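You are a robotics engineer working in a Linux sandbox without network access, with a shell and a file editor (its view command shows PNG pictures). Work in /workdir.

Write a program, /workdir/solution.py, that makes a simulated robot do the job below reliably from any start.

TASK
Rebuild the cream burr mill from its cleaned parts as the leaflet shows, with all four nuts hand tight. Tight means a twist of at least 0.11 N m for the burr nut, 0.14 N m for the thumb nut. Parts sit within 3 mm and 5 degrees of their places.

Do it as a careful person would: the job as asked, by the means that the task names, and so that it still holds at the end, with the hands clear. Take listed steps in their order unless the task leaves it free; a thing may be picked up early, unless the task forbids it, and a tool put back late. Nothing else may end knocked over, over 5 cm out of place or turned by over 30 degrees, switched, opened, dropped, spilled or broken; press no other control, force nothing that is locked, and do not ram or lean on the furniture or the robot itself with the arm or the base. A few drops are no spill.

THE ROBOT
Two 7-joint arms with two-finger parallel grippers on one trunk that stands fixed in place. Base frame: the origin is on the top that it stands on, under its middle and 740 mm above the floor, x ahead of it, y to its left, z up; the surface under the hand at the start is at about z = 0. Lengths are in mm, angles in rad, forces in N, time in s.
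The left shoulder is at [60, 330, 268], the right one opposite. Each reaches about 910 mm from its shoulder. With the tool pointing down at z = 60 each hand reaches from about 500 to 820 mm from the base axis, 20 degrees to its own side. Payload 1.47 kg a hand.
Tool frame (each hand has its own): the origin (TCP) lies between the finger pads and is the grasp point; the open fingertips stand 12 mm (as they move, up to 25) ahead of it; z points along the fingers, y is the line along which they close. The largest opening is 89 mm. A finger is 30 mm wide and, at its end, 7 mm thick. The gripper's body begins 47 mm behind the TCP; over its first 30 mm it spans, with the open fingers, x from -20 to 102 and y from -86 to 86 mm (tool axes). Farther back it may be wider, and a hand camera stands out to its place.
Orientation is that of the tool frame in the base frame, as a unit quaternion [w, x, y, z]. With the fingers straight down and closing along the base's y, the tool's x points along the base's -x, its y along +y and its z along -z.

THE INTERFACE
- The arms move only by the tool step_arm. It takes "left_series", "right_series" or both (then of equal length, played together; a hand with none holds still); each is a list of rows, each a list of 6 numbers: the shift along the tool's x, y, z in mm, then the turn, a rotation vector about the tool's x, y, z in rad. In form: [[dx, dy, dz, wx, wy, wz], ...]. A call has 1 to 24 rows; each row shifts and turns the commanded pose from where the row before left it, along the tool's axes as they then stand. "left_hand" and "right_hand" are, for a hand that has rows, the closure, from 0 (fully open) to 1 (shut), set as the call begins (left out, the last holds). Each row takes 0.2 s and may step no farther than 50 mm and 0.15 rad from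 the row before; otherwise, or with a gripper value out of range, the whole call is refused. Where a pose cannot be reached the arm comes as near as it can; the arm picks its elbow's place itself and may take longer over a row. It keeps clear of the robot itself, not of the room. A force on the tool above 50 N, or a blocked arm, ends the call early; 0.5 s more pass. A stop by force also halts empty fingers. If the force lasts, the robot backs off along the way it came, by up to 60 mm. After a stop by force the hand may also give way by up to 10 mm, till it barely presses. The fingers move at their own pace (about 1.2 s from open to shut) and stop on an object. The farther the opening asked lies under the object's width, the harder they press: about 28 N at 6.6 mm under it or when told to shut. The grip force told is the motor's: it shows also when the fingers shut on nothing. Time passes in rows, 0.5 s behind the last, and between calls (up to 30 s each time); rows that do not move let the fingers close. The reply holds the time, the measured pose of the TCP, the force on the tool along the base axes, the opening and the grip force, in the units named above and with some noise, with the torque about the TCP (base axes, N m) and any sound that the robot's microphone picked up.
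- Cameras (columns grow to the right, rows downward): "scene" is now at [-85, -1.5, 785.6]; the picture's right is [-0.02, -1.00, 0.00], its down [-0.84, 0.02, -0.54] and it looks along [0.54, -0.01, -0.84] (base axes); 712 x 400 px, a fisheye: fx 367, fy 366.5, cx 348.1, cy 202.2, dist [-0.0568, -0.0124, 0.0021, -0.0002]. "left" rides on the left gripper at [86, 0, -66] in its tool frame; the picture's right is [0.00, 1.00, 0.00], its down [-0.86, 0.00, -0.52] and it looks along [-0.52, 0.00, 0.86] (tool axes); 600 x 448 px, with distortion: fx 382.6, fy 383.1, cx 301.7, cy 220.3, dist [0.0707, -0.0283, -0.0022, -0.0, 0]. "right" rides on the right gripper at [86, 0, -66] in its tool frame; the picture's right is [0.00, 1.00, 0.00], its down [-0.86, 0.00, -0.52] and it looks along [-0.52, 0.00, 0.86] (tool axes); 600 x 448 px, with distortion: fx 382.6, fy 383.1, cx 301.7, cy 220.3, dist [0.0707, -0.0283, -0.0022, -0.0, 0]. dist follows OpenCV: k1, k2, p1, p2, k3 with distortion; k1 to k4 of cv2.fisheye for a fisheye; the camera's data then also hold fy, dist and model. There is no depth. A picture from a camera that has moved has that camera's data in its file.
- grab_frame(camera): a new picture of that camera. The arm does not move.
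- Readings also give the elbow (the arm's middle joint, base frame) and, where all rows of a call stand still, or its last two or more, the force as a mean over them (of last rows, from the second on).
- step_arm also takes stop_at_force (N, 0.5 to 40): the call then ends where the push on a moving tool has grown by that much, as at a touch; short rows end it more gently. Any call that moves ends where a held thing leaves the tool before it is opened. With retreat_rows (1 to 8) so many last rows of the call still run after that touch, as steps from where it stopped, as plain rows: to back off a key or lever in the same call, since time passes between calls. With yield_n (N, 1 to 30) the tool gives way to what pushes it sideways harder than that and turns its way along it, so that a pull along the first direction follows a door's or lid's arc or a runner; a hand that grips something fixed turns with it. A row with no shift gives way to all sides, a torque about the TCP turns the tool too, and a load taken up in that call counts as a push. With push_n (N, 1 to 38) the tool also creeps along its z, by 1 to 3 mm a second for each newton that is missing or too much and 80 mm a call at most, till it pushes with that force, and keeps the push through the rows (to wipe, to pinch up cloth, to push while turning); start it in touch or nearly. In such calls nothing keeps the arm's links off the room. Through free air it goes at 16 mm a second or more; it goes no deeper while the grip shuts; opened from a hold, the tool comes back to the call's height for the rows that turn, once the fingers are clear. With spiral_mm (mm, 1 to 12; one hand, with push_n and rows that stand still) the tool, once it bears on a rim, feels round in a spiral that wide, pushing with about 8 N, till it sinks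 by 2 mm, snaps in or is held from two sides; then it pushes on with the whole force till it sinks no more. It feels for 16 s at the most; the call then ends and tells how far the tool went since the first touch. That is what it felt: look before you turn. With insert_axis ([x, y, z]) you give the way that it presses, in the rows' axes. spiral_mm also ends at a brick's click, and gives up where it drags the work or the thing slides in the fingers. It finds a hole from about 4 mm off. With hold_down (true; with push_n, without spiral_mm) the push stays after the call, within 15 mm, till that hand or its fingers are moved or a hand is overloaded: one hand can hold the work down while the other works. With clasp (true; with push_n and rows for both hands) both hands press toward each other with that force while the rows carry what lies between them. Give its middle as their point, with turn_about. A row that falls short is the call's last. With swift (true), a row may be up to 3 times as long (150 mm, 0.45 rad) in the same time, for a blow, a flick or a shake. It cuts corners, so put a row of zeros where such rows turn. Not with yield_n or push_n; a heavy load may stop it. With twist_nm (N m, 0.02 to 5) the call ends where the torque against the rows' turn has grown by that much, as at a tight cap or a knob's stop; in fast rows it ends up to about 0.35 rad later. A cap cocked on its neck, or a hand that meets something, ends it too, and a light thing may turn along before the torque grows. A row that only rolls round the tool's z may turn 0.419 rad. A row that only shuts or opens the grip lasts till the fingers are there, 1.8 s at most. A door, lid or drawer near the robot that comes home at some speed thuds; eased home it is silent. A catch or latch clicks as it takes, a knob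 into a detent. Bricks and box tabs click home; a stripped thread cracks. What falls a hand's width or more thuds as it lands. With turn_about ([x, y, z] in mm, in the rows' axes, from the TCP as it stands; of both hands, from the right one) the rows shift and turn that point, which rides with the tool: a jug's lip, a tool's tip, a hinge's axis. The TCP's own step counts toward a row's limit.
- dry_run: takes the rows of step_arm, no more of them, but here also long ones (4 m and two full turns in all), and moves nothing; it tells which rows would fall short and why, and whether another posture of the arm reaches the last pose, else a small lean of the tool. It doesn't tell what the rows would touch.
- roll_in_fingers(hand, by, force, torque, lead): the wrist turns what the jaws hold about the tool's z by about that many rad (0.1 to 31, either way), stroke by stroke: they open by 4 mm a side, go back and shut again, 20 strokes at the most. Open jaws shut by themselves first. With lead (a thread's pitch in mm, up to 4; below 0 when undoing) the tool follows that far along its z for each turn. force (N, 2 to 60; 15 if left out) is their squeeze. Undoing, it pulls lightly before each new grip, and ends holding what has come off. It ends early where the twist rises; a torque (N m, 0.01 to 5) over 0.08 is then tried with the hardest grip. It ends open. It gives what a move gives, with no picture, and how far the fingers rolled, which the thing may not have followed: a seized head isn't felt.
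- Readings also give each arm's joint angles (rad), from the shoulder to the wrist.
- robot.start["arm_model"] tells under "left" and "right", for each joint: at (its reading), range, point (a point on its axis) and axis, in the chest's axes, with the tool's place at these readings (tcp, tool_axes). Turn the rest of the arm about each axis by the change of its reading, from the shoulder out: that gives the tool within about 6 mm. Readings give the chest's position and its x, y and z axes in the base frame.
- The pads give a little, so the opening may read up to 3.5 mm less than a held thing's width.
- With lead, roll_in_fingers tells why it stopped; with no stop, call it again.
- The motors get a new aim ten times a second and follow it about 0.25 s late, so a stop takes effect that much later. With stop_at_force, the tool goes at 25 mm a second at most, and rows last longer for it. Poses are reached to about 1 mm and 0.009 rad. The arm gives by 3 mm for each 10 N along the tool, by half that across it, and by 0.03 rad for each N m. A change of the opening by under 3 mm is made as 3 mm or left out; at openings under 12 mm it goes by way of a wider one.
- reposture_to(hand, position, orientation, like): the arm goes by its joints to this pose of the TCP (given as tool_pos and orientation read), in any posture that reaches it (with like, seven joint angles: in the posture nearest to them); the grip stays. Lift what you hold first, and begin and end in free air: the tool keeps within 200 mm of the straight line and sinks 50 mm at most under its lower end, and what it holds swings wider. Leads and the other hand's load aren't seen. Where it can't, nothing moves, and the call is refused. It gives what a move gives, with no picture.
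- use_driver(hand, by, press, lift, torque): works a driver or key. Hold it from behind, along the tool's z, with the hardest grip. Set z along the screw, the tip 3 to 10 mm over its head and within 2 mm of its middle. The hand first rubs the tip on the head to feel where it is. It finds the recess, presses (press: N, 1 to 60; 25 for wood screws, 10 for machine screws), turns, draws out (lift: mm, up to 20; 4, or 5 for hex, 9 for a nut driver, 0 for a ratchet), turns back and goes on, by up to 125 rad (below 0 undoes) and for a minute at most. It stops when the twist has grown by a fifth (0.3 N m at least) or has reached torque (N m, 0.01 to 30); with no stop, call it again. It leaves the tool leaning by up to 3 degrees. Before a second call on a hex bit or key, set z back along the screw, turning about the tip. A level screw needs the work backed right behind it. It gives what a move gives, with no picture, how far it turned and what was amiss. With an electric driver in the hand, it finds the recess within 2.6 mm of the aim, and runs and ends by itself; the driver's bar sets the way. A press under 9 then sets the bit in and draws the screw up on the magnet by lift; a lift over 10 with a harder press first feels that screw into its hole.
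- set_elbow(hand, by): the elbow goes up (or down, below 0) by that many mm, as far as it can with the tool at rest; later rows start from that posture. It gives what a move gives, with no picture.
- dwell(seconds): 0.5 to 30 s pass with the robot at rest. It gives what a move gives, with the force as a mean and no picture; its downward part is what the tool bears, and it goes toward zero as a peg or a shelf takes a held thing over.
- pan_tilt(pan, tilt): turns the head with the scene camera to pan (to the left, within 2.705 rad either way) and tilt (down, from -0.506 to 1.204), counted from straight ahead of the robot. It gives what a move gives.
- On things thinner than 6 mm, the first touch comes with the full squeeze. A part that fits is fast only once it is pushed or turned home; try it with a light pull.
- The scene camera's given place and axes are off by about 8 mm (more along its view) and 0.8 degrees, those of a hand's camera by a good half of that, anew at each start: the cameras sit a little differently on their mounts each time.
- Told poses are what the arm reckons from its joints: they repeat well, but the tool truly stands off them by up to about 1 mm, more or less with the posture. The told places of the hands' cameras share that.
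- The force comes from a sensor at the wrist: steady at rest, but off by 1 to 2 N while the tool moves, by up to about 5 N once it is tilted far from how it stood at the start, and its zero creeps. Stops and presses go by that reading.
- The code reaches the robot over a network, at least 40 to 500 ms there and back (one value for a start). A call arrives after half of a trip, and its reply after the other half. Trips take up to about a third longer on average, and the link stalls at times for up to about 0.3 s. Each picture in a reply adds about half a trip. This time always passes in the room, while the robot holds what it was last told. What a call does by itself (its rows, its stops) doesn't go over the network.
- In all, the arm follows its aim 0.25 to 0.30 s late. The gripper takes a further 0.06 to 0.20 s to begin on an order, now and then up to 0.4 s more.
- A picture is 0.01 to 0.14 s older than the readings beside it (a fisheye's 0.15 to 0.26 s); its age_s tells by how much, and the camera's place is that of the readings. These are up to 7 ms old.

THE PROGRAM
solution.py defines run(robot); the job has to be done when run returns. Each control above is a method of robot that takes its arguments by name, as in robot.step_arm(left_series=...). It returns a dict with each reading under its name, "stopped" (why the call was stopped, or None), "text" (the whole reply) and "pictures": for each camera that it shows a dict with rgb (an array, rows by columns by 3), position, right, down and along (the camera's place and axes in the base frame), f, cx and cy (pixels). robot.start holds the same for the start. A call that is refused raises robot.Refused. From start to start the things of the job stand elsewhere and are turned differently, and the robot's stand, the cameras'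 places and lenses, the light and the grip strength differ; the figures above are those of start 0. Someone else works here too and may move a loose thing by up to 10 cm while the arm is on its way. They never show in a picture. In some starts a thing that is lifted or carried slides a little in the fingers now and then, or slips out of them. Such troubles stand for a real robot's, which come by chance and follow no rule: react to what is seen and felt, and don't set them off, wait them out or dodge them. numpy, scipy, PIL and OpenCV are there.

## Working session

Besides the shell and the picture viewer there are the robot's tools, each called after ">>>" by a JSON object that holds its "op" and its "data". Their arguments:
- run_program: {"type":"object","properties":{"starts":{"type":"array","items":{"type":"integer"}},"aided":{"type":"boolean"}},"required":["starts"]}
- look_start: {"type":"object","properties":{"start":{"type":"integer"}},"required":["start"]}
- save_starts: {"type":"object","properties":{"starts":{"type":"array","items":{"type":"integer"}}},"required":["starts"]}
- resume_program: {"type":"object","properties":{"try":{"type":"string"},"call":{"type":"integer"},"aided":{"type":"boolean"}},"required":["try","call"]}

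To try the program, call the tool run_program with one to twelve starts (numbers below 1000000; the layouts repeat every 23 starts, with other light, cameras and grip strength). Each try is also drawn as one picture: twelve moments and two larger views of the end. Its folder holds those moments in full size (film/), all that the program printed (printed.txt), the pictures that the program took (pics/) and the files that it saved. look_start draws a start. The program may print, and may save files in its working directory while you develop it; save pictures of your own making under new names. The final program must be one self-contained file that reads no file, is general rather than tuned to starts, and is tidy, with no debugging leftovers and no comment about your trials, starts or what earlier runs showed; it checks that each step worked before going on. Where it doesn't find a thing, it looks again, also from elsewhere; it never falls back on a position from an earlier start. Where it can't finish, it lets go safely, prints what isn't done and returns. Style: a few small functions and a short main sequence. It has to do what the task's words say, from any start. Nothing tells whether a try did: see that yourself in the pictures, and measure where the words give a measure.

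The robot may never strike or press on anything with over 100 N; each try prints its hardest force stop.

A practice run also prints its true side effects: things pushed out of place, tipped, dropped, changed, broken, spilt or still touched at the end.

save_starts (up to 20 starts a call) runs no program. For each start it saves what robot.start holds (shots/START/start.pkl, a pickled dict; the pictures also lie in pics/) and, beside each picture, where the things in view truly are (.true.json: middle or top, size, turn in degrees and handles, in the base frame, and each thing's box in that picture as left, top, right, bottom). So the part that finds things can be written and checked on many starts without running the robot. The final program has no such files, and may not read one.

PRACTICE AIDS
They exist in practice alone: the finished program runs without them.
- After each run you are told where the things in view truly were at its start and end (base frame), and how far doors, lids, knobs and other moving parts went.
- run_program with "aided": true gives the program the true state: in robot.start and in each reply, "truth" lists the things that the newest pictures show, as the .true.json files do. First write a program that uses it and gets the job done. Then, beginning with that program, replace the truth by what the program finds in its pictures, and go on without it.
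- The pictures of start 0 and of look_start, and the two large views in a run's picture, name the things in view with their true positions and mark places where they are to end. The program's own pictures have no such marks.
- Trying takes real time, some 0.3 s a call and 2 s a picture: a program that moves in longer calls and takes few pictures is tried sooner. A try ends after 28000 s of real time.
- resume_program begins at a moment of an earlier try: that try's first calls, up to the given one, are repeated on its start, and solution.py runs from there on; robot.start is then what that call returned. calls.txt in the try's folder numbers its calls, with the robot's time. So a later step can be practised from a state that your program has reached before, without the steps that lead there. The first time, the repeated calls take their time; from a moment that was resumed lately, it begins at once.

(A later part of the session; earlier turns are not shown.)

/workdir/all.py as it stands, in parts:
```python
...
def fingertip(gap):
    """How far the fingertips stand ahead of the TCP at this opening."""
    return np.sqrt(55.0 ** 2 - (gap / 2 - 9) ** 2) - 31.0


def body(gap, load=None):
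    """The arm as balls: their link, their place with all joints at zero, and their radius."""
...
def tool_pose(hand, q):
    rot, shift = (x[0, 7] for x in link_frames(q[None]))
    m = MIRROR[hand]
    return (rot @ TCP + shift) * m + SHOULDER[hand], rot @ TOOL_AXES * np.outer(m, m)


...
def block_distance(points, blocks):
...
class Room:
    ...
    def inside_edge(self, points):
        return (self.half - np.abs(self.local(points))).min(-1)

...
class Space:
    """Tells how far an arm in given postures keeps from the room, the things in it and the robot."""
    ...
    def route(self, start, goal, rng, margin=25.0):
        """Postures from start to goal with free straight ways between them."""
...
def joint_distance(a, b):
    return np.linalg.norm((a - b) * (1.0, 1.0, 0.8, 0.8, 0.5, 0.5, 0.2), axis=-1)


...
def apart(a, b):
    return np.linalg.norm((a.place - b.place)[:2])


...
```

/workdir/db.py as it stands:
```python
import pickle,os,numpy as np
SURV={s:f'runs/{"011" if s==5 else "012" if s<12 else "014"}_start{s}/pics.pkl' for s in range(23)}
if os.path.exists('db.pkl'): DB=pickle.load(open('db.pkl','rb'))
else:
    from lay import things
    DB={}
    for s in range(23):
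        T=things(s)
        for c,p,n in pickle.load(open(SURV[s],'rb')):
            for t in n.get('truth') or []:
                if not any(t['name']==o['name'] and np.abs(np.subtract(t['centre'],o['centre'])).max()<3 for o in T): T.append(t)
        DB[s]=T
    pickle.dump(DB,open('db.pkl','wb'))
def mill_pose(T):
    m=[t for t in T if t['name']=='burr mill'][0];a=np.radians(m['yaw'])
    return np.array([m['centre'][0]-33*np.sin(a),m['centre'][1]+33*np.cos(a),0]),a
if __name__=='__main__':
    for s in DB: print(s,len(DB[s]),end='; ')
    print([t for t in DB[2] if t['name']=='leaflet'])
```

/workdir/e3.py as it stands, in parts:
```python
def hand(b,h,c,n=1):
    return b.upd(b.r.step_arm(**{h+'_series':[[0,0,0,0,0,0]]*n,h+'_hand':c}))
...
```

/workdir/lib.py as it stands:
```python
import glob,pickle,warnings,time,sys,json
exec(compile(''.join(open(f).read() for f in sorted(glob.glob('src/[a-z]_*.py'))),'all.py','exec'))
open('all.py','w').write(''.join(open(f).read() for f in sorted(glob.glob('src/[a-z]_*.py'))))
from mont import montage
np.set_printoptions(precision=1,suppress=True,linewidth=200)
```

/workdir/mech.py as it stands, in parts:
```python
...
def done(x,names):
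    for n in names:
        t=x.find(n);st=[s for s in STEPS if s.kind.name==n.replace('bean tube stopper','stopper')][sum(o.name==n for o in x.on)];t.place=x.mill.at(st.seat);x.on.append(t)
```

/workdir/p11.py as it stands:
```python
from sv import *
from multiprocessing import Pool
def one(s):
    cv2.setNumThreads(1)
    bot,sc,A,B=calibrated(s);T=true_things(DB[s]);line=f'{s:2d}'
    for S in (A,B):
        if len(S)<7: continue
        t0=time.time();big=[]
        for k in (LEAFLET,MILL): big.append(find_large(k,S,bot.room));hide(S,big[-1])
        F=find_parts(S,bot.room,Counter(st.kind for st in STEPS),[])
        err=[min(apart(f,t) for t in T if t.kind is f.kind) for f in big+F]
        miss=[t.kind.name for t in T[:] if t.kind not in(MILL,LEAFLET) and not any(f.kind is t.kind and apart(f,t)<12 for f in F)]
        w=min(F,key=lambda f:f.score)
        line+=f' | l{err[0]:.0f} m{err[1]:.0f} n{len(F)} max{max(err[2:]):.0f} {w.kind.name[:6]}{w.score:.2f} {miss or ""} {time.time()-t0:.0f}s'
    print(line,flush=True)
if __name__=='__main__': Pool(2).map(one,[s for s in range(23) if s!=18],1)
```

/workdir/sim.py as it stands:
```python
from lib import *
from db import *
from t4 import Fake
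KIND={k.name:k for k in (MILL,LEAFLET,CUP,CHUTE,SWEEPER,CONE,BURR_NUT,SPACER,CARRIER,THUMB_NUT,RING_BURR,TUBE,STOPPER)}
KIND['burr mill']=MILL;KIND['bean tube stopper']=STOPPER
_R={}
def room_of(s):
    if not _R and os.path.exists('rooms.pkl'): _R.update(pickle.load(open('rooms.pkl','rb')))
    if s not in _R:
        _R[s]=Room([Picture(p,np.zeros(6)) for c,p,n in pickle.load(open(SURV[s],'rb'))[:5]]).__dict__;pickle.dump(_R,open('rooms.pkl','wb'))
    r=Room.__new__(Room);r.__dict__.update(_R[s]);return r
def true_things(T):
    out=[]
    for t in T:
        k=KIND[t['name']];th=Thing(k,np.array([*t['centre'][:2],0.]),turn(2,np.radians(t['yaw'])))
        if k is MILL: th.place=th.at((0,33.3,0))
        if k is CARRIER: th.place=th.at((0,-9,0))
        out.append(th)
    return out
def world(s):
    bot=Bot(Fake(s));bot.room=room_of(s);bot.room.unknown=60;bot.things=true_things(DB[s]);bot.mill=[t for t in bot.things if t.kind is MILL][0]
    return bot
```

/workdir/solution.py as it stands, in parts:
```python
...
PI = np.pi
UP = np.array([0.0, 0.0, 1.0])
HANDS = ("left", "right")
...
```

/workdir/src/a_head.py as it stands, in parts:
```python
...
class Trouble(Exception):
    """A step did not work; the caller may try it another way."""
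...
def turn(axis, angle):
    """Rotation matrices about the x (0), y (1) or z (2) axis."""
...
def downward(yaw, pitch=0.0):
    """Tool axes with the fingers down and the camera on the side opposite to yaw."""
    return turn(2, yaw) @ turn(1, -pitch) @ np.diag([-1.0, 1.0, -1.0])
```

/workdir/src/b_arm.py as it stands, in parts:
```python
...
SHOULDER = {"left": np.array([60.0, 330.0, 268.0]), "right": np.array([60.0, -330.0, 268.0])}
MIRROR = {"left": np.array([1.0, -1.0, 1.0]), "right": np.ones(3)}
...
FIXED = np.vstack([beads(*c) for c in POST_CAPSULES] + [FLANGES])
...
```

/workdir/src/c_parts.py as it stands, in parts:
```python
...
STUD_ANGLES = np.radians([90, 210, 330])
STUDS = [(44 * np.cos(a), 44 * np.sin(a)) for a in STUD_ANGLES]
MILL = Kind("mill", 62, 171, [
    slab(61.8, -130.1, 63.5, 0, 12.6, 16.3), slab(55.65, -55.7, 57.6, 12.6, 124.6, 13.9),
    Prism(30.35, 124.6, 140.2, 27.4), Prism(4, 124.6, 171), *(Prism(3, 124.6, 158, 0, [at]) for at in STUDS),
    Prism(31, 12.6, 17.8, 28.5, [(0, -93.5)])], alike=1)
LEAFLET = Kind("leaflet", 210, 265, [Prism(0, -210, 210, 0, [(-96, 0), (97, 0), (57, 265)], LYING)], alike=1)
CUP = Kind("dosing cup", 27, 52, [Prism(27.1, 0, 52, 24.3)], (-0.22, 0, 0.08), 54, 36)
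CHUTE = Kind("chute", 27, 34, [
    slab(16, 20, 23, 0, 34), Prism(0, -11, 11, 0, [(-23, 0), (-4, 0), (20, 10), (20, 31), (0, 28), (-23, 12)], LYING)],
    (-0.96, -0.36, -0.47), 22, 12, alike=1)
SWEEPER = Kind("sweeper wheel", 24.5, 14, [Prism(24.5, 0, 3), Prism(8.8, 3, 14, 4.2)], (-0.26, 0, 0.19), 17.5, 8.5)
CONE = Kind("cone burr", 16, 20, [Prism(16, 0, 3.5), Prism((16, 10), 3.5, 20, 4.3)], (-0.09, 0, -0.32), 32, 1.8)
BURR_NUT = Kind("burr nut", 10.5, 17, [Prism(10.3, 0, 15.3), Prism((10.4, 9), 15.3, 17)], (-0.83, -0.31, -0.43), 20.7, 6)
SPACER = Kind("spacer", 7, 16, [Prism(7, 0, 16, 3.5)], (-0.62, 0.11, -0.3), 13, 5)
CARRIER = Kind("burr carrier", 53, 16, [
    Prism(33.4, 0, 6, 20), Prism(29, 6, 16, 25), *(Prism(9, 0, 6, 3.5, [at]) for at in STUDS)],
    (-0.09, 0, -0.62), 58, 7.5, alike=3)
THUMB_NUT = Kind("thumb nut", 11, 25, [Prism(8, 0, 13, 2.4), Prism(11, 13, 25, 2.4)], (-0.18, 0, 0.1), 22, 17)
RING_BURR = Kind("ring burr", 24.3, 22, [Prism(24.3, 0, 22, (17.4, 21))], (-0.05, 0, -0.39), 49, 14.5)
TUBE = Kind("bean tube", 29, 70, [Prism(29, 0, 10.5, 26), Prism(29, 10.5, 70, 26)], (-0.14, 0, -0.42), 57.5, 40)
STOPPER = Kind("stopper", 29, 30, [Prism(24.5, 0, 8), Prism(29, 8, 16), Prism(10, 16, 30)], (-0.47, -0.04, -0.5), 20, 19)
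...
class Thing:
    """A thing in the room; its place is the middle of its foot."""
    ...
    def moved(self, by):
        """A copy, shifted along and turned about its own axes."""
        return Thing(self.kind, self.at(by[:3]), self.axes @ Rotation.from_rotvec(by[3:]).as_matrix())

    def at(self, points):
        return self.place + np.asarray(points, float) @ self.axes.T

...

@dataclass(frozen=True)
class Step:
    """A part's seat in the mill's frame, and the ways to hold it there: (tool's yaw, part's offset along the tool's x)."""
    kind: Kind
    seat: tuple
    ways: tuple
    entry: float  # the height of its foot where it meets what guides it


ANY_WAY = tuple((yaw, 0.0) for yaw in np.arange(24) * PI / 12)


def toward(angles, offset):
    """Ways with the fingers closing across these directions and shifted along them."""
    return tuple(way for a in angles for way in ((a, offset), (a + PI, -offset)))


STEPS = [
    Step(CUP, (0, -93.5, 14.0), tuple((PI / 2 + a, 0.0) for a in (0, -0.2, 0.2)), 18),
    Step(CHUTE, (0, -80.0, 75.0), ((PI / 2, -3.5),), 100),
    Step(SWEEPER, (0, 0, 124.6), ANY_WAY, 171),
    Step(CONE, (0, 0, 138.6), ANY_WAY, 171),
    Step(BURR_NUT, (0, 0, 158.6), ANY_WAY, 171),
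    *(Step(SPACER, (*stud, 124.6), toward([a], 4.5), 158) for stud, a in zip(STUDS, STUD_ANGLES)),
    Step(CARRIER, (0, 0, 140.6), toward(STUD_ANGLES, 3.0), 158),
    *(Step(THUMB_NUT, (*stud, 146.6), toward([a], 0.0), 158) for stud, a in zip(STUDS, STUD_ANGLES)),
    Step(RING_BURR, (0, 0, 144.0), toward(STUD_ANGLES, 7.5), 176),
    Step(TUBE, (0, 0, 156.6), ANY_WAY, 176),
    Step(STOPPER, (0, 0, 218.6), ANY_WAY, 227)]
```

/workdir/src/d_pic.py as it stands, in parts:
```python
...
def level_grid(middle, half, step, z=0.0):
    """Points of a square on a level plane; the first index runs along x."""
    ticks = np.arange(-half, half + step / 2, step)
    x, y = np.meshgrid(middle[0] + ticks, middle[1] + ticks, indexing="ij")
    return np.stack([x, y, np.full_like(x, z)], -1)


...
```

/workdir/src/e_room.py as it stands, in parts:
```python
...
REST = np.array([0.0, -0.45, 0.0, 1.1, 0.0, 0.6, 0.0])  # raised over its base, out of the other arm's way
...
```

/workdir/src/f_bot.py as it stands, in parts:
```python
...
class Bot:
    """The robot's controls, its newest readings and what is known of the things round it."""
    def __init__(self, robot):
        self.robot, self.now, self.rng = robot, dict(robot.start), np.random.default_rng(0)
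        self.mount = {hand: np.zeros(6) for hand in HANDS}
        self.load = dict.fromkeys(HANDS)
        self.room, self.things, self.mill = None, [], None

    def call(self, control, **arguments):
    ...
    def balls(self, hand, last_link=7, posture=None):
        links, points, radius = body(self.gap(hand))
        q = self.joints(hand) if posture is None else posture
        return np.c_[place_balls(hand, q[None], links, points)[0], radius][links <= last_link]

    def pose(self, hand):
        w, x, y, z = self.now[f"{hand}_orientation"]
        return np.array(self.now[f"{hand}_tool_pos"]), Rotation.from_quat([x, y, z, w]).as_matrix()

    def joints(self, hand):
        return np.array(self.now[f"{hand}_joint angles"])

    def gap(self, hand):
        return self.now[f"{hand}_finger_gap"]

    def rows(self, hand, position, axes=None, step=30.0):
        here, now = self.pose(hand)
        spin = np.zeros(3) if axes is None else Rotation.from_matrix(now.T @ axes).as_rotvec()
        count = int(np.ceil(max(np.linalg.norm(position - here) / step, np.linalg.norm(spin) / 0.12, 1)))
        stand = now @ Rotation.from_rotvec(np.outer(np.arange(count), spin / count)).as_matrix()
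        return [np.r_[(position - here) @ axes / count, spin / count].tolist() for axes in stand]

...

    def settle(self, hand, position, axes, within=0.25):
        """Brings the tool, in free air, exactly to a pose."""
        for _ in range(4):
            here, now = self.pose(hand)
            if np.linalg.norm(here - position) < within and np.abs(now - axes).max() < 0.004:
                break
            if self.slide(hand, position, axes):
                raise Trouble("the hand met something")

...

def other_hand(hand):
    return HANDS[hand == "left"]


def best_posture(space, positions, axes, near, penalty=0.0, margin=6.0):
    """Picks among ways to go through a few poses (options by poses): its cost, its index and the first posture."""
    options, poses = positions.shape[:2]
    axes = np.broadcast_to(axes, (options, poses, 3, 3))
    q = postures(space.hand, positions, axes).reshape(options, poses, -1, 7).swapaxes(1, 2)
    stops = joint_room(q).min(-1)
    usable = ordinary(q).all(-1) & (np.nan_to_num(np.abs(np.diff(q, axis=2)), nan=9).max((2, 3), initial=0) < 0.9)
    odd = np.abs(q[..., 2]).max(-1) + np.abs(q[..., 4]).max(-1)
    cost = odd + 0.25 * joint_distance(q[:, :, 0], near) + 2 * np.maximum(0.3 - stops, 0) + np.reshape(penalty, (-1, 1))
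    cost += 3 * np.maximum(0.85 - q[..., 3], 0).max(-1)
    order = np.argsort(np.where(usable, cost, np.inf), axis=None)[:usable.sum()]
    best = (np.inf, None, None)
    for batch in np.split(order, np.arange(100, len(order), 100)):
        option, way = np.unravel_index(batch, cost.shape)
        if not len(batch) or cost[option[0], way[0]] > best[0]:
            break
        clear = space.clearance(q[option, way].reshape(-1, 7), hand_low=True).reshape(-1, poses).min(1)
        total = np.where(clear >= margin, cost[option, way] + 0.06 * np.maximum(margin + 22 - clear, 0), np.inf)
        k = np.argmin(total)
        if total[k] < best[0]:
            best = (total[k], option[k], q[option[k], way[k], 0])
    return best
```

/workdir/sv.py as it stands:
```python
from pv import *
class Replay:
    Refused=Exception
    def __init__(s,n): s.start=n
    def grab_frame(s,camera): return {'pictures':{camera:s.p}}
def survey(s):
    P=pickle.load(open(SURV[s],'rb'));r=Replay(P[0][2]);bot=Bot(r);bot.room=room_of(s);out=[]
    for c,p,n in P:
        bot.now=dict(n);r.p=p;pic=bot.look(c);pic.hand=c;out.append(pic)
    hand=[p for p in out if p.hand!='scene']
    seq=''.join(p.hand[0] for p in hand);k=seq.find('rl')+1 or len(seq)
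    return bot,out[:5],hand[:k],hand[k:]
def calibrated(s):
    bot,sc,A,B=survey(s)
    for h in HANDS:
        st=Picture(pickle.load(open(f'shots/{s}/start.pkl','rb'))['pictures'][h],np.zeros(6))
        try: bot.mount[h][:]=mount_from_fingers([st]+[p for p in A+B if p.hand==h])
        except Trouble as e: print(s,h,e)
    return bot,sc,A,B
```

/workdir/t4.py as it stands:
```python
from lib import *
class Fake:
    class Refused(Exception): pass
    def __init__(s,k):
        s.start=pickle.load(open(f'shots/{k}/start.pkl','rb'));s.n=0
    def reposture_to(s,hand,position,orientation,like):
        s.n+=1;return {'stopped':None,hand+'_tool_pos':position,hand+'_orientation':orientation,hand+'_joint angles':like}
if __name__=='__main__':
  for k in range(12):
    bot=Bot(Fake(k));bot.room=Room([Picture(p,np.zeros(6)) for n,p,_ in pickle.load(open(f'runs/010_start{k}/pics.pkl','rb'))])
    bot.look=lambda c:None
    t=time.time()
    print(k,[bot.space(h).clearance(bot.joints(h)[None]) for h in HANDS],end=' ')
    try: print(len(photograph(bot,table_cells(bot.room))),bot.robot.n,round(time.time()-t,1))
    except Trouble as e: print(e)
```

```bash
cd /workdir
cat f1.py | head -60; sed -n '/^class Fake/,/^[a-z]/p' t4.py; grep -A12 "== roll" runs/020_start3/log.txt | grep -v "^right\|chest\|head\|elbow" | cut -c1-230 | head -40
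```

```text
from sim import *
def ordinary(q):
    return (np.abs(q[...,2])<0.9)&(np.abs(q[...,4])<0.8)&(q[...,5]>0.25)&(q[...,1]>-1.2)&(wrist_out(q)>100)&(joint_room(q)>0.05)
def best(space,pos,ax):
    o,n=pos.shape[:2];ax=np.broadcast_to(ax,(o,n,3,3))
    q=postures(space.hand,pos,ax).reshape(o,n,-1,7).swapaxes(1,2)
    ok=ordinary(q).all(-1)&(np.nan_to_num(np.abs(np.diff(q,axis=2)),nan=9).max((2,3))<0.9)
    odd=np.abs(q[...,2]).max(-1)+np.abs(q[...,4]).max(-1);odd=np.where(ok,odd,9)
    res=(-99,9,0)
    for k in range(o):
        w=odd[k].argmin()
        if odd[k,w]<9:
            c=space.clearance(q[k,w],hand_low=True).min()
            if min(c,20)-10*odd[k,w]>min(res[0],20)-10*res[1]: res=(c,odd[k,w],q[k,w,:,3].min())
    return res
for s in range(23):
    bot=world(s);m=bot.mill;out=[];can={}
    for i,st in enumerate(STEPS):
        w=np.array(st.ways);ax=downward(w[:,0]+m.yaw);k=st.kind
        g=m.at(st.seat)+UP*(k.tips+fingertip(k.width))-w[:,1:]*ax[:,:,0]
        pos=np.stack([g+UP*(max(st.entry,130)+18-st.seat[2]),g],1)
        r={h:best(bot.space(h,gap=k.width+8,touching=[m],parked=True),pos,ax[:,None]) for h in HANDS}
        can[i]=[h for h in HANDS if r[h][0]>8]
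        b=max(r.values())
        if b[0]<15 or b[1]>0.5 or b[2]<0.5: out.append(f"P{i}:{k.name[:5]}({b[0]:.0f},{b[1]:.1f},{b[2]:.1f})")
    for t in bot.things:
        k=t.kind
        if k in(MILL,LEAFLET): continue
        n=24 if k.alike==24 else 6 if k.alike==3 else 2
        yaw=t.yaw+PI/2+np.arange(n)*2*PI/n
        for pitch in (0,0.3,0.55):
            ps=np.repeat([pitch,-pitch],n) if pitch else np.zeros(n);ys=np.resize(yaw,len(ps))
            ax=downward(ys,ps);off=8*np.sign(ps)[:,None]
            g=t.place+UP*(k.tips+(7*np.sin(abs(ps)))[:,None])-off*ax[:,:,0]-fingertip(k.width)*ax[:,:,2]
            pos=np.stack([g+UP*70,g],1)
            r={h:best(bot.space(h,gap=min(89,k.width+16),touching=[t],parked=True),pos,ax[:,None]) for h in HANDS}
            b=max(r.values())
            if b[0]>6: break
        d=[int(np.hypot(*(t.place-SHOULDER[h])[:2])) for h in HANDS]
        if pitch or b[0]<12: out.append(f"{k.name[:5]}{d}p{pitch}({b[0]:.0f},{b[1]:.1f})")
    print(s,''.join('B' if len(c)==2 else c[0][0] if c else '!' for c in can.values()),' '.join(out),flush=True)
class Fake:
    class Refused(Exception): pass
    def __init__(s,k):
        s.start=pickle.load(open(f'shots/{k}/start.pkl','rb'));s.n=0
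    def reposture_to(s,hand,position,orientation,like):
        s.n+=1;return {'stopped':None,hand+'_tool_pos':position,hand+'_orientation':orientation,hand+'_joint angles':like}
if __name__=='__main__':
== roll_in_fingers {'hand': 'left', 'by': 12, 'force': 20, 'lead': 1.25, 'torque': 0.2}
clock: 269.8
left_tool_pos: [397.9, 143.7, 193.0]
left_orientation: [0.006, -0.042, 0.999, -0.006]
left_ft_force: [-0.4, -0.7, 0.4]
left_mean force: [-0.36, -0.77, 0.46]
left_ft_torque: [0.1, -0.06, 0.0]
left_finger_gap: 32.0
left_gripper_force: 0.0
left_joint angles: [0.646, -0.253, -0.138, 2.412, -0.037, 0.963, -2.525]
--
== roll_in_fingers {'hand': 'left', 'by': 12, 'force': 20, 'lead': 1.25, 'torque': 0.2}
clock: 319.5
left_tool_pos: [397.6, 144.0, 190.0]
left_orientation: [0.004, -0.316, 0.949, -0.009]
left_ft_force: [-0.3, -0.7, 0.3]
left_mean force: [-0.24, -0.72, 0.35]
left_ft_torque: [0.1, -0.05, 0.0]
left_finger_gap: 32.0
left_gripper_force: 0.1
left_joint angles: [0.529, -0.25, -0.028, 2.421, 0.0, 0.951, -1.998]
--
== roll_in_fingers {'hand': 'left', 'by': 12, 'force': 20, 'lead': 1.25, 'torque': 0.2}
clock: 367.9
left_tool_pos: [397.5, 143.8, 187.4]
left_orientation: [0.003, -0.565, 0.825, -0.012]
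left_ft_force: [-0.4, -0.6, 0.2]
left_mean force: [-0.32, -0.49, 0.28]
left_ft_torque: [0.07, -0.04, 0.01]
left_finger_gap: 32.0
left_gripper_force: 0.2
left_joint angles: [0.447, -0.251, 0.052, 2.431, 0.023, 0.937, -1.456]
--
== roll_in_fingers {'hand': 'left', 'by': 12, 'force': 20, 'lead': 1.25, 'torque': 0.2}
clock: 392.1
left_tool_pos: [397.6, 143.6, 187.0]
left_orientation: [0.007, 0.979, 0.205, 0.008]
left_ft_force: [-0.4, -0.3, 0.2]
left_mean force: [-0.51, -0.29, 0.29]
left_ft_torque: [0.04, -0.05, 0.01]
```

```bash
cd /workdir && python3 - <<'E'
s=open('src/c_parts.py').read()
s=s[:s.index('@dataclass(frozen=True)\nclass Step')]+'''@dataclass(frozen=True)
class Hold:
    """How the tool stands on a part: its turn about the part's axis, the part's offset along its x, and its lean."""
    yaw: float = 0.0
    offset: float = 0.0
    pitch: float = 0.0
    turns: tuple = tuple(np.arange(24) * PI / 12)  # of the part in its seat, that leave room for the fingers

    def grip(self, kind):
        """The part in the tool's frame."""
        axes, sine = downward(self.yaw, self.pitch).T, np.sin(self.pitch)
        between_tips = np.array([self.offset, 0, fingertip(kind.width)])
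        return Thing(kind, between_tips - axes[:, 2] * (kind.tips + 15 * abs(sine) - self.offset * sine), axes)


def tool_for(thing, grip):
    """The tool's position and axes with which a gripped part stands as this thing does."""
    axes = thing.axes @ grip.axes.T
    return thing.place - axes @ grip.place, axes


def shifted(yaw, offset, turns):
    """The two holds that close across a direction, with the fingers shifted along it."""
    return Hold(yaw, offset, 0.0, turns), Hold(yaw + PI, -offset, 0.0, turns)


@dataclass(frozen=True, eq=False)
class Step:
    """A part's seat in the mill's frame, and the holds with which it can be put there."""
    kind: Kind
    seat: tuple
    entry: float  # the height of its foot where it meets what guides it
    holds: tuple = (Hold(),)
    twist: float = 0.0  # that a nut needs to be tight, in N m

    def seated(self, mill):
        return Thing(self.kind, mill.at(self.seat), mill.axes)


THIRDS = (0.0, 2 * PI / 3, -2 * PI / 3)
STEPS = [
    Step(CUP, (0, -93.5, 14.0), 18, (Hold(PI / 2, turns=(0.0, -0.1, 0.1)),)),
    Step(CHUTE, (0, -80.0, 75.0), 102, (Hold(PI / 2, -3.5, 0.0, (0.0,)), Hold(-PI / 2, 3.5, -0.25, (0.0,)))),
    Step(SWEEPER, (0, 0, 124.6), 171),
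    Step(CONE, (0, 0, 138.6), 171),
    Step(BURR_NUT, (0, 0, 158.6), 171, twist=0.11),
    *(Step(SPACER, (*stud, 124.6), 158, shifted(angle, 4.5, (0.0,))) for stud, angle in zip(STUDS, STUD_ANGLES)),
    Step(CARRIER, (0, 0, 140.6), 176, shifted(PI / 2, 3.0, THIRDS)),
    *(Step(THUMB_NUT, (*stud, 146.6), 158, twist=0.14) for stud in STUDS),
    Step(RING_BURR, (0, 0, 146.6), 176, shifted(PI / 2, 7.5, THIRDS)),
    Step(TUBE, (0, 0, 156.6), 176),
    Step(STOPPER, (0, 0, 218.6), 227)]


'''
s=s.replace('''    def at(self, points):''','''    def turned(self, angle):
        return self.moved((0, 0, 0, 0, 0, angle))

    def at(self, points):''')
open('src/c_parts.py','w').write(s)

s=open('src/f_bot.py').read()
s=s.replace('''        self.load = dict.fromkeys(HANDS)
        self.room, self.things, self.mill = None, [], None
''','''        self.grips = dict.fromkeys(HANDS)  # what each hand holds, in its tool frame
        self.room = self.leaflet = self.mill = None
        self.loose, self.done = [], []  # the parts on the table, and the steps whose parts are on the mill

    @property
    def mounted(self):
        return [step.seated(self.mill) for step in self.done]

    @property
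    def things(self):
        return [thing for thing in (self.leaflet, self.mill) if thing] + self.mounted + self.loose

    def held(self, hand):
        (position, axes), grip = self.pose(hand), self.grips[hand]
        return Thing(grip.kind, position + axes @ grip.place, axes @ grip.axes)
''')
a=s.index('    def rows(self');b=s.index('    def settle(')
s=s[:a]+'''    def follow(self, hand, poses, **options):
        """Moves the tool through poses, a row for each; returns why it stopped early, if it did."""
        poses = [self.pose(hand)] + poses
        rows = [np.r_[(b - a) @ axes, Rotation.from_matrix(axes.T @ then).as_rotvec()].tolist()
                for (a, axes), (b, then) in zip(poses, poses[1:])]
        for first in range(0, len(rows), 24):
            stopped = self.call("step_arm", **{f"{hand}_series": rows[first:first + 24]}, **options)["stopped"]
            if stopped:
                return stopped
        return None

    def slide(self, hand, position, axes=None, step=20.0, **options):
        """Moves the tool along a straight line, by steps of this length at most."""
        here, now = self.pose(hand)
        spin = np.zeros(3) if axes is None else Rotation.from_matrix(now.T @ axes).as_rotvec()
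        count = int(np.ceil(max(np.linalg.norm(position - here) / step, np.linalg.norm(spin) / 0.12, 1)))
        return self.follow(hand, [(here + share * (position - here), now @ Rotation.from_rotvec(share * spin).as_matrix())
                                  for share in np.arange(1, count + 1) / count], **options)

'''+s[b:]
a=s.index('    def settle(');b=s.index('def other_hand')
s=s[:a]+'''    def settle(self, hand, position, axes, step=20.0, within=0.3, **options):
        """Brings the tool, through free air, exactly to a pose."""
        for _ in range(4):
            here, now = self.pose(hand)
            if np.linalg.norm(here - position) < within and np.abs(now - axes).max() < 0.004:
                break
            if self.slide(hand, position, axes, step, **options):
                raise Trouble("the hand met something")
        if np.linalg.norm(self.pose(hand)[0] - position) > 1.5 + within:
            raise Trouble("the hand does not get there")

    def grip(self, hand, gap):
        self.call("step_arm", **{f"{hand}_series": [[0.0] * 6], f"{hand}_hand": float(np.clip(1 - gap / 89, 0, 1))})

    def space(self, hand, gap=None, grip=None, touching=(), parked=False):
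        other, grip = other_hand(hand), grip or self.grips[hand]
        load = grip and [[*grip.middle, np.hypot(grip.kind.radius, grip.kind.height / 2)]]
        robot = [self.balls(other, posture=self.rest(other) if parked else None), FIXED]
        near = [any(apart(thing, t) < 1e-6 + 100 * (t.kind is MILL) * (thing not in self.loose) for t in touching)
                for thing in self.things]
        blocks = [[b for thing, flag in zip(self.things, near) if flag == side for b in thing.blocks()] for side in (0, 1)]
        return Space(hand, body(self.gap(hand) if gap is None else gap, load), self.room, np.vstack(robot), *blocks)

    def rest(self, hand):
        toward = (self.room.middle - SHOULDER[hand]) * MIRROR[hand]
        return np.r_[np.arctan2(toward[1], toward[0]), REST[1:]]

    def reposture(self, hand, q):
        position, axes = tool_pose(hand, q)
        return self.call("reposture_to", hand=hand, position=position.tolist(), like=q.tolist(),
                         orientation=np.roll(Rotation.from_matrix(axes).as_quat(), 1).tolist())["stopped"]

    def glide(self, hand, goal):
        """Goes slowly to a posture near by; the robot keeps the tool's way but picks the elbow's itself."""
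        start = self.joints(hand)
        (a, now), (b, then) = tool_pose(hand, start), tool_pose(hand, goal)
        count = int(max(np.linalg.norm(b - a) / 18, Rotation.from_matrix(now.T @ then).magnitude() / 0.1)) + 1
        return self.follow(hand, [tool_pose(hand, q) for q in np.linspace(start, goal, count + 1)[1:]])

    def stretch(self, hand, q):
        """One stretch of a way: briskly with an empty hand, slowly with a part in it."""
        carrying = self.grips[hand] is not None
        stopped = carrying and self.glide(hand, q)
        if not stopped and (not carrying or joint_distance(self.joints(hand), q) > 0.2):
            try:
                stopped = self.reposture(hand, q)
            except Refusal:
                stopped = self.glide(hand, q)
        if stopped or joint_distance(self.joints(hand), q) > 0.9:
            raise Trouble(f"the arm did not keep to its way ({stopped})")

    def travel(self, hand, goal):
        """Takes the arm to a posture, in stretches so short that it keeps to the planned way."""
        path = self.space(hand).route(self.joints(hand), goal, self.rng)
        for a, b in zip(path, path[1:]):
            for q in np.linspace(a, b, int(joint_distance(a, b) / (0.3 if self.grips[hand] else 0.7)) + 2)[1:]:
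                self.stretch(hand, q)

    def park(self, hand):
        if joint_distance(self.joints(hand), self.rest(hand)) > 0.4:
            self.travel(hand, self.rest(hand))


'''+s[b:]
open('src/f_bot.py','w').write(s)
E
cat > src/j_plan.py <<'E'


# ---------------------------------------------------------------- choosing hand, hold and way

BACK_OFF = 70.0  # how far from a part on the table the hand begins its straight approach


@dataclass
class Reach:
    """A way to get a hand over a thing: its cost, the thing turned as it suits, and the posture to come by."""
    cost: float
    hand: str = None
    hold: Hold = None
    thing: Thing = None
    posture: np.ndarray = None


def opening(kind):
    return min(kind.width + 18, 89)


def best_reach(bot, hand, hold, things, rise, space, margin):
    grip = bot.grips[hand] or hold.grip(things[0].kind)
    positions, axes = (np.array(x) for x in zip(*(tool_for(thing, grip) for thing in things)))
    back = -BACK_OFF * axes[:, :, 2] if rise is None else rise * UP
    line = np.stack([positions + share * back for share in (1.0, 0.5, 0.0)], 1)
    cost, k, posture = best_posture(space, line, axes[:, None], bot.joints(hand), margin)
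    return Reach(cost) if k is None else Reach(cost, hand, hold, things[k], posture)


def reach_table(bot, hand, hold, part, margin, turns=None):
    """For taking a part from the table, or setting it down there."""
    turns = np.arange(part.kind.alike) * 2 * PI / part.kind.alike if turns is None else turns
    space = bot.space(hand, opening(part.kind), touching=[part], parked=True)
    return best_reach(bot, hand, hold, [part.turned(a) for a in turns], None, space, margin)


def safe_height(bot):
    """A height at which a part's foot passes over the mill and all that is on it."""
    return 20 + max(thing.place[2] + thing.kind.height for thing in [bot.mill] + bot.mounted)


def reach_seat(bot, hand, hold, step, margin):
    space = bot.space(hand, step.kind.width + 8, touching=[bot.mill], parked=True)
    seats = [step.seated(bot.mill).turned(a) for a in hold.turns]
    return best_reach(bot, hand, hold, seats, safe_height(bot) - step.seat[2], space, margin)


def cheapest(reaches):
    return min(reaches, key=lambda reach: reach.cost, default=Reach(np.inf))


def leaning_holds(kind):
    yaws = (0.0,) if kind.alike == 24 else (PI / 2, -PI / 2)
    return [Hold(yaw, 8 * np.sign(pitch) * (kind is not CHUTE), pitch)
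            for pitch in (0.0, -0.3, 0.3, -0.55, 0.55, -0.8) for yaw in yaws]


def free_spots(bot, part):
    """Places on the table with room for the part, those on its way to the mill first."""
    spots = level_grid(bot.room.middle, 800, 40).reshape(-1, 3)
    blocks = [b for thing in bot.things if thing is not part for b in thing.blocks()]
    room = np.minimum(block_distance(spots, blocks), cdist(spots, [(0, 0, 0), *np.multiply(list(SHOULDER.values()), (1, 1, 0))]).min(1) - 170)
    room = np.minimum(room, bot.room.inside_edge(spots) - 40) - part.kind.radius
    way = np.linalg.norm(spots - part.place, axis=1) + 0.3 * np.linalg.norm(spots - bot.mill.place, axis=1)
    return spots[room > 25][np.argsort((way - 3 * np.minimum(room, 70))[room > 25])]


def relay_spot(bot, take, then):
    """Where the part that take picks up can be set down so that then's hand gets it with then's hold."""
    kind = take.thing.kind
    spots = [spot for spot in free_spots(bot, take.thing)
             if all(230 < np.linalg.norm((spot - SHOULDER[r.hand])[:2]) < 700 for r in (take, then))]
    for spot in spots[:30]:
        for yaw in bot.rng.permutation(np.arange(max(8 // kind.alike, 1)) * PI / 4):
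            there = Thing(kind, spot, turn(2, yaw))
            leave = reach_table(bot, take.hand, take.hold, there, 14.0)
            if leave.cost < 2.5 and reach_table(bot, then.hand, then.hold, there, 14.0).cost < 2.5:
                return leave
    return None


def plan(bot, part, step):
    """How to take the part, and where to set it down on the way if no hand can take it straight to its seat."""
    for margin in (6.0, 0.0, -6.0):
        seats = [reach_seat(bot, hand, hold, step, margin) for hand in HANDS for hold in step.holds]
        seats = [seat for seat in seats if seat.hand]
        takes = [reach_table(bot, seat.hand, seat.hold, part, margin) for seat in seats]
        direct = cheapest(replace(take, cost=take.cost + seat.cost) for take, seat in zip(takes, seats))
        if direct.hand:
            return direct, None
        takes = [reach_table(bot, hand, hold, part, margin) for hand in HANDS for hold in leaning_holds(part.kind) if seats]
        for take in sorted((t for t in takes if t.hand), key=lambda t: t.cost + 1.5 * abs(t.hold.pitch))[:4]:
            leave = relay_spot(bot, take, cheapest(seats))
            if leave:
                return take, leave
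    raise Trouble("no hand gets at it")
E
python3 - <<'E'
s=open('/workdir/src/f_bot.py').read()
s=s.replace("def best_posture(space, positions, axes, near, penalty=0.0, margin=6.0):","def best_posture(space, positions, axes, near, margin):").replace(" + np.reshape(penalty, (-1, 1))","")
open('/workdir/src/f_bot.py','w').write(s)
s=open('/workdir/sim.py').read()
s=s[:s.index('def world')]+'''def world(s):
    bot=Bot(Fake(s));bot.room=room_of(s);bot.room.unknown=45;T=true_things(DB[s])
    bot.mill=[t for t in T if t.kind is MILL][0];bot.leaflet=[t for t in T if t.kind is LEAFLET][0];bot.loose=[t for t in T if t.kind not in(MILL,LEAFLET)]
    return bot
'''
open('/workdir/sim.py','w').write(s)
E
cat > f2.py <<'E'
from sim import *
from multiprocessing import Pool
def one(s):
    bot=world(s);out=[];t0=time.time();hs=''
    if len(bot.loose)!=15: return
    for st in STEPS:
        part=min((p for p in bot.loose if p.kind is st.kind),key=lambda p:apart(p,bot.mill))
        try:
            take,leave=plan(bot,part,st)
            if leave:
                sp=bot.space(take.hand,opening(st.kind),touching=[part],parked=True);c=take.cost
                out.append(f'{st.kind.name[:5]}:{take.hand[0]} p{take.hold.pitch} c{c:.1f}')
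                part.place,part.axes=leave.thing.place,leave.thing.axes;take,leave=plan(bot,part,st);assert not leave
            hs+=take.hand[0]
            if take.cost>3.2: out.append(f'[{st.kind.name[:5]} {take.cost:.1f}]')
        except Trouble as e: out.append(f'!!{st.kind.name}');hs+='!'
        bot.loose.remove(part);bot.done.append(st)
    print(s,hs,' '.join(out),f'{time.time()-t0:.0f}s',flush=True)
if __name__=='__main__': Pool(2).map(one,range(23),1)
E
export OMP_NUM_THREADS=1 OPENBLAS_NUM_THREADS=1; python3 f2.py
```

```text
0 rrllllrrrllrrll stopp:r p0.55 c1.0 4s
1 llllllllrrlrrlr chute:l p0.55 c2.3 sweep:r p0.55 c1.5 space:l p-0.3 c0.4 5s
2 lllllrlrrrrrlrr ring :l p-0.3 c0.4 3s
3 rrlllrrrrrrrrll  3s
4 lllllllrlrrrrlr sweep:l p0.3 c1.7 3s
6 rlllrllrrrrlrlr dosin:r p-0.3 c0.7 burr :l p0.3 c0.4 5s
5 rrrrrllrlllrlrl chute:r p0.0 c0.3 cone :r p0.55 c1.6 space:l p0.0 c0.3 [thumb 3.8] thumb:l p0.0 c0.3 bean :l p0.55 c1.1 9s
7 lrlllrrrrlllrll  3s
8 lrrrrrrllrlllrl space:l p0.55 c2.1 thumb:r p-0.3 c1.5 6s
9 rrrrrrrlrrrlrrr dosin:l p-0.3 c1.3 sweep:l p0.0 c1.0 space:l p0.0 c0.3 space:l p0.0 c0.3 burr :l p0.0 c0.4 thumb:l p0.0 c0.2 ring :l p0.0 c0.2 7s
10 rrlllrrrrrrrlll  3s
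12 llrlrrllrlllllr  3s
11 lllllllrllrrrrr chute:l p0.0 c1.1 cone :l p0.3 c1.8 burr :r p0.55 c2.0 burr :l p-0.3 c0.8 5s
14 lllllrlrlrrrllr ring :l p-0.3 c0.7 3s
13 lllrlrrrrrrrllr chute:l p-0.3 c0.7 space:l p0.3 c1.3 ring :r p0.3 c0.6 4s
15 lllllrrrllrrlrl chute:l p0.0 c1.3 burr :l p0.55 c1.2 4s
16 rlrrlrrrrrllrrl space:l p0.55 c0.8 bean :l p0.3 c0.8 4s
17 lrllrllllllllll  3s
18 lllllllrllrrrlr cone :r p0.3 c2.2 4s
19 rllllllllllrlll stopp:l p0.55 c0.8 3s
21 lllrlllrlllllll  3s
20 rrrllrrrrlllrrr bean :r p0.3 c0.9 stopp:l p0.3 c0.9 5s
22 lllllllllllllll space:r p0.0 c0.3 thumb:l p-0.3 c0.3 thumb:r p0.0 c0.4 4s
```

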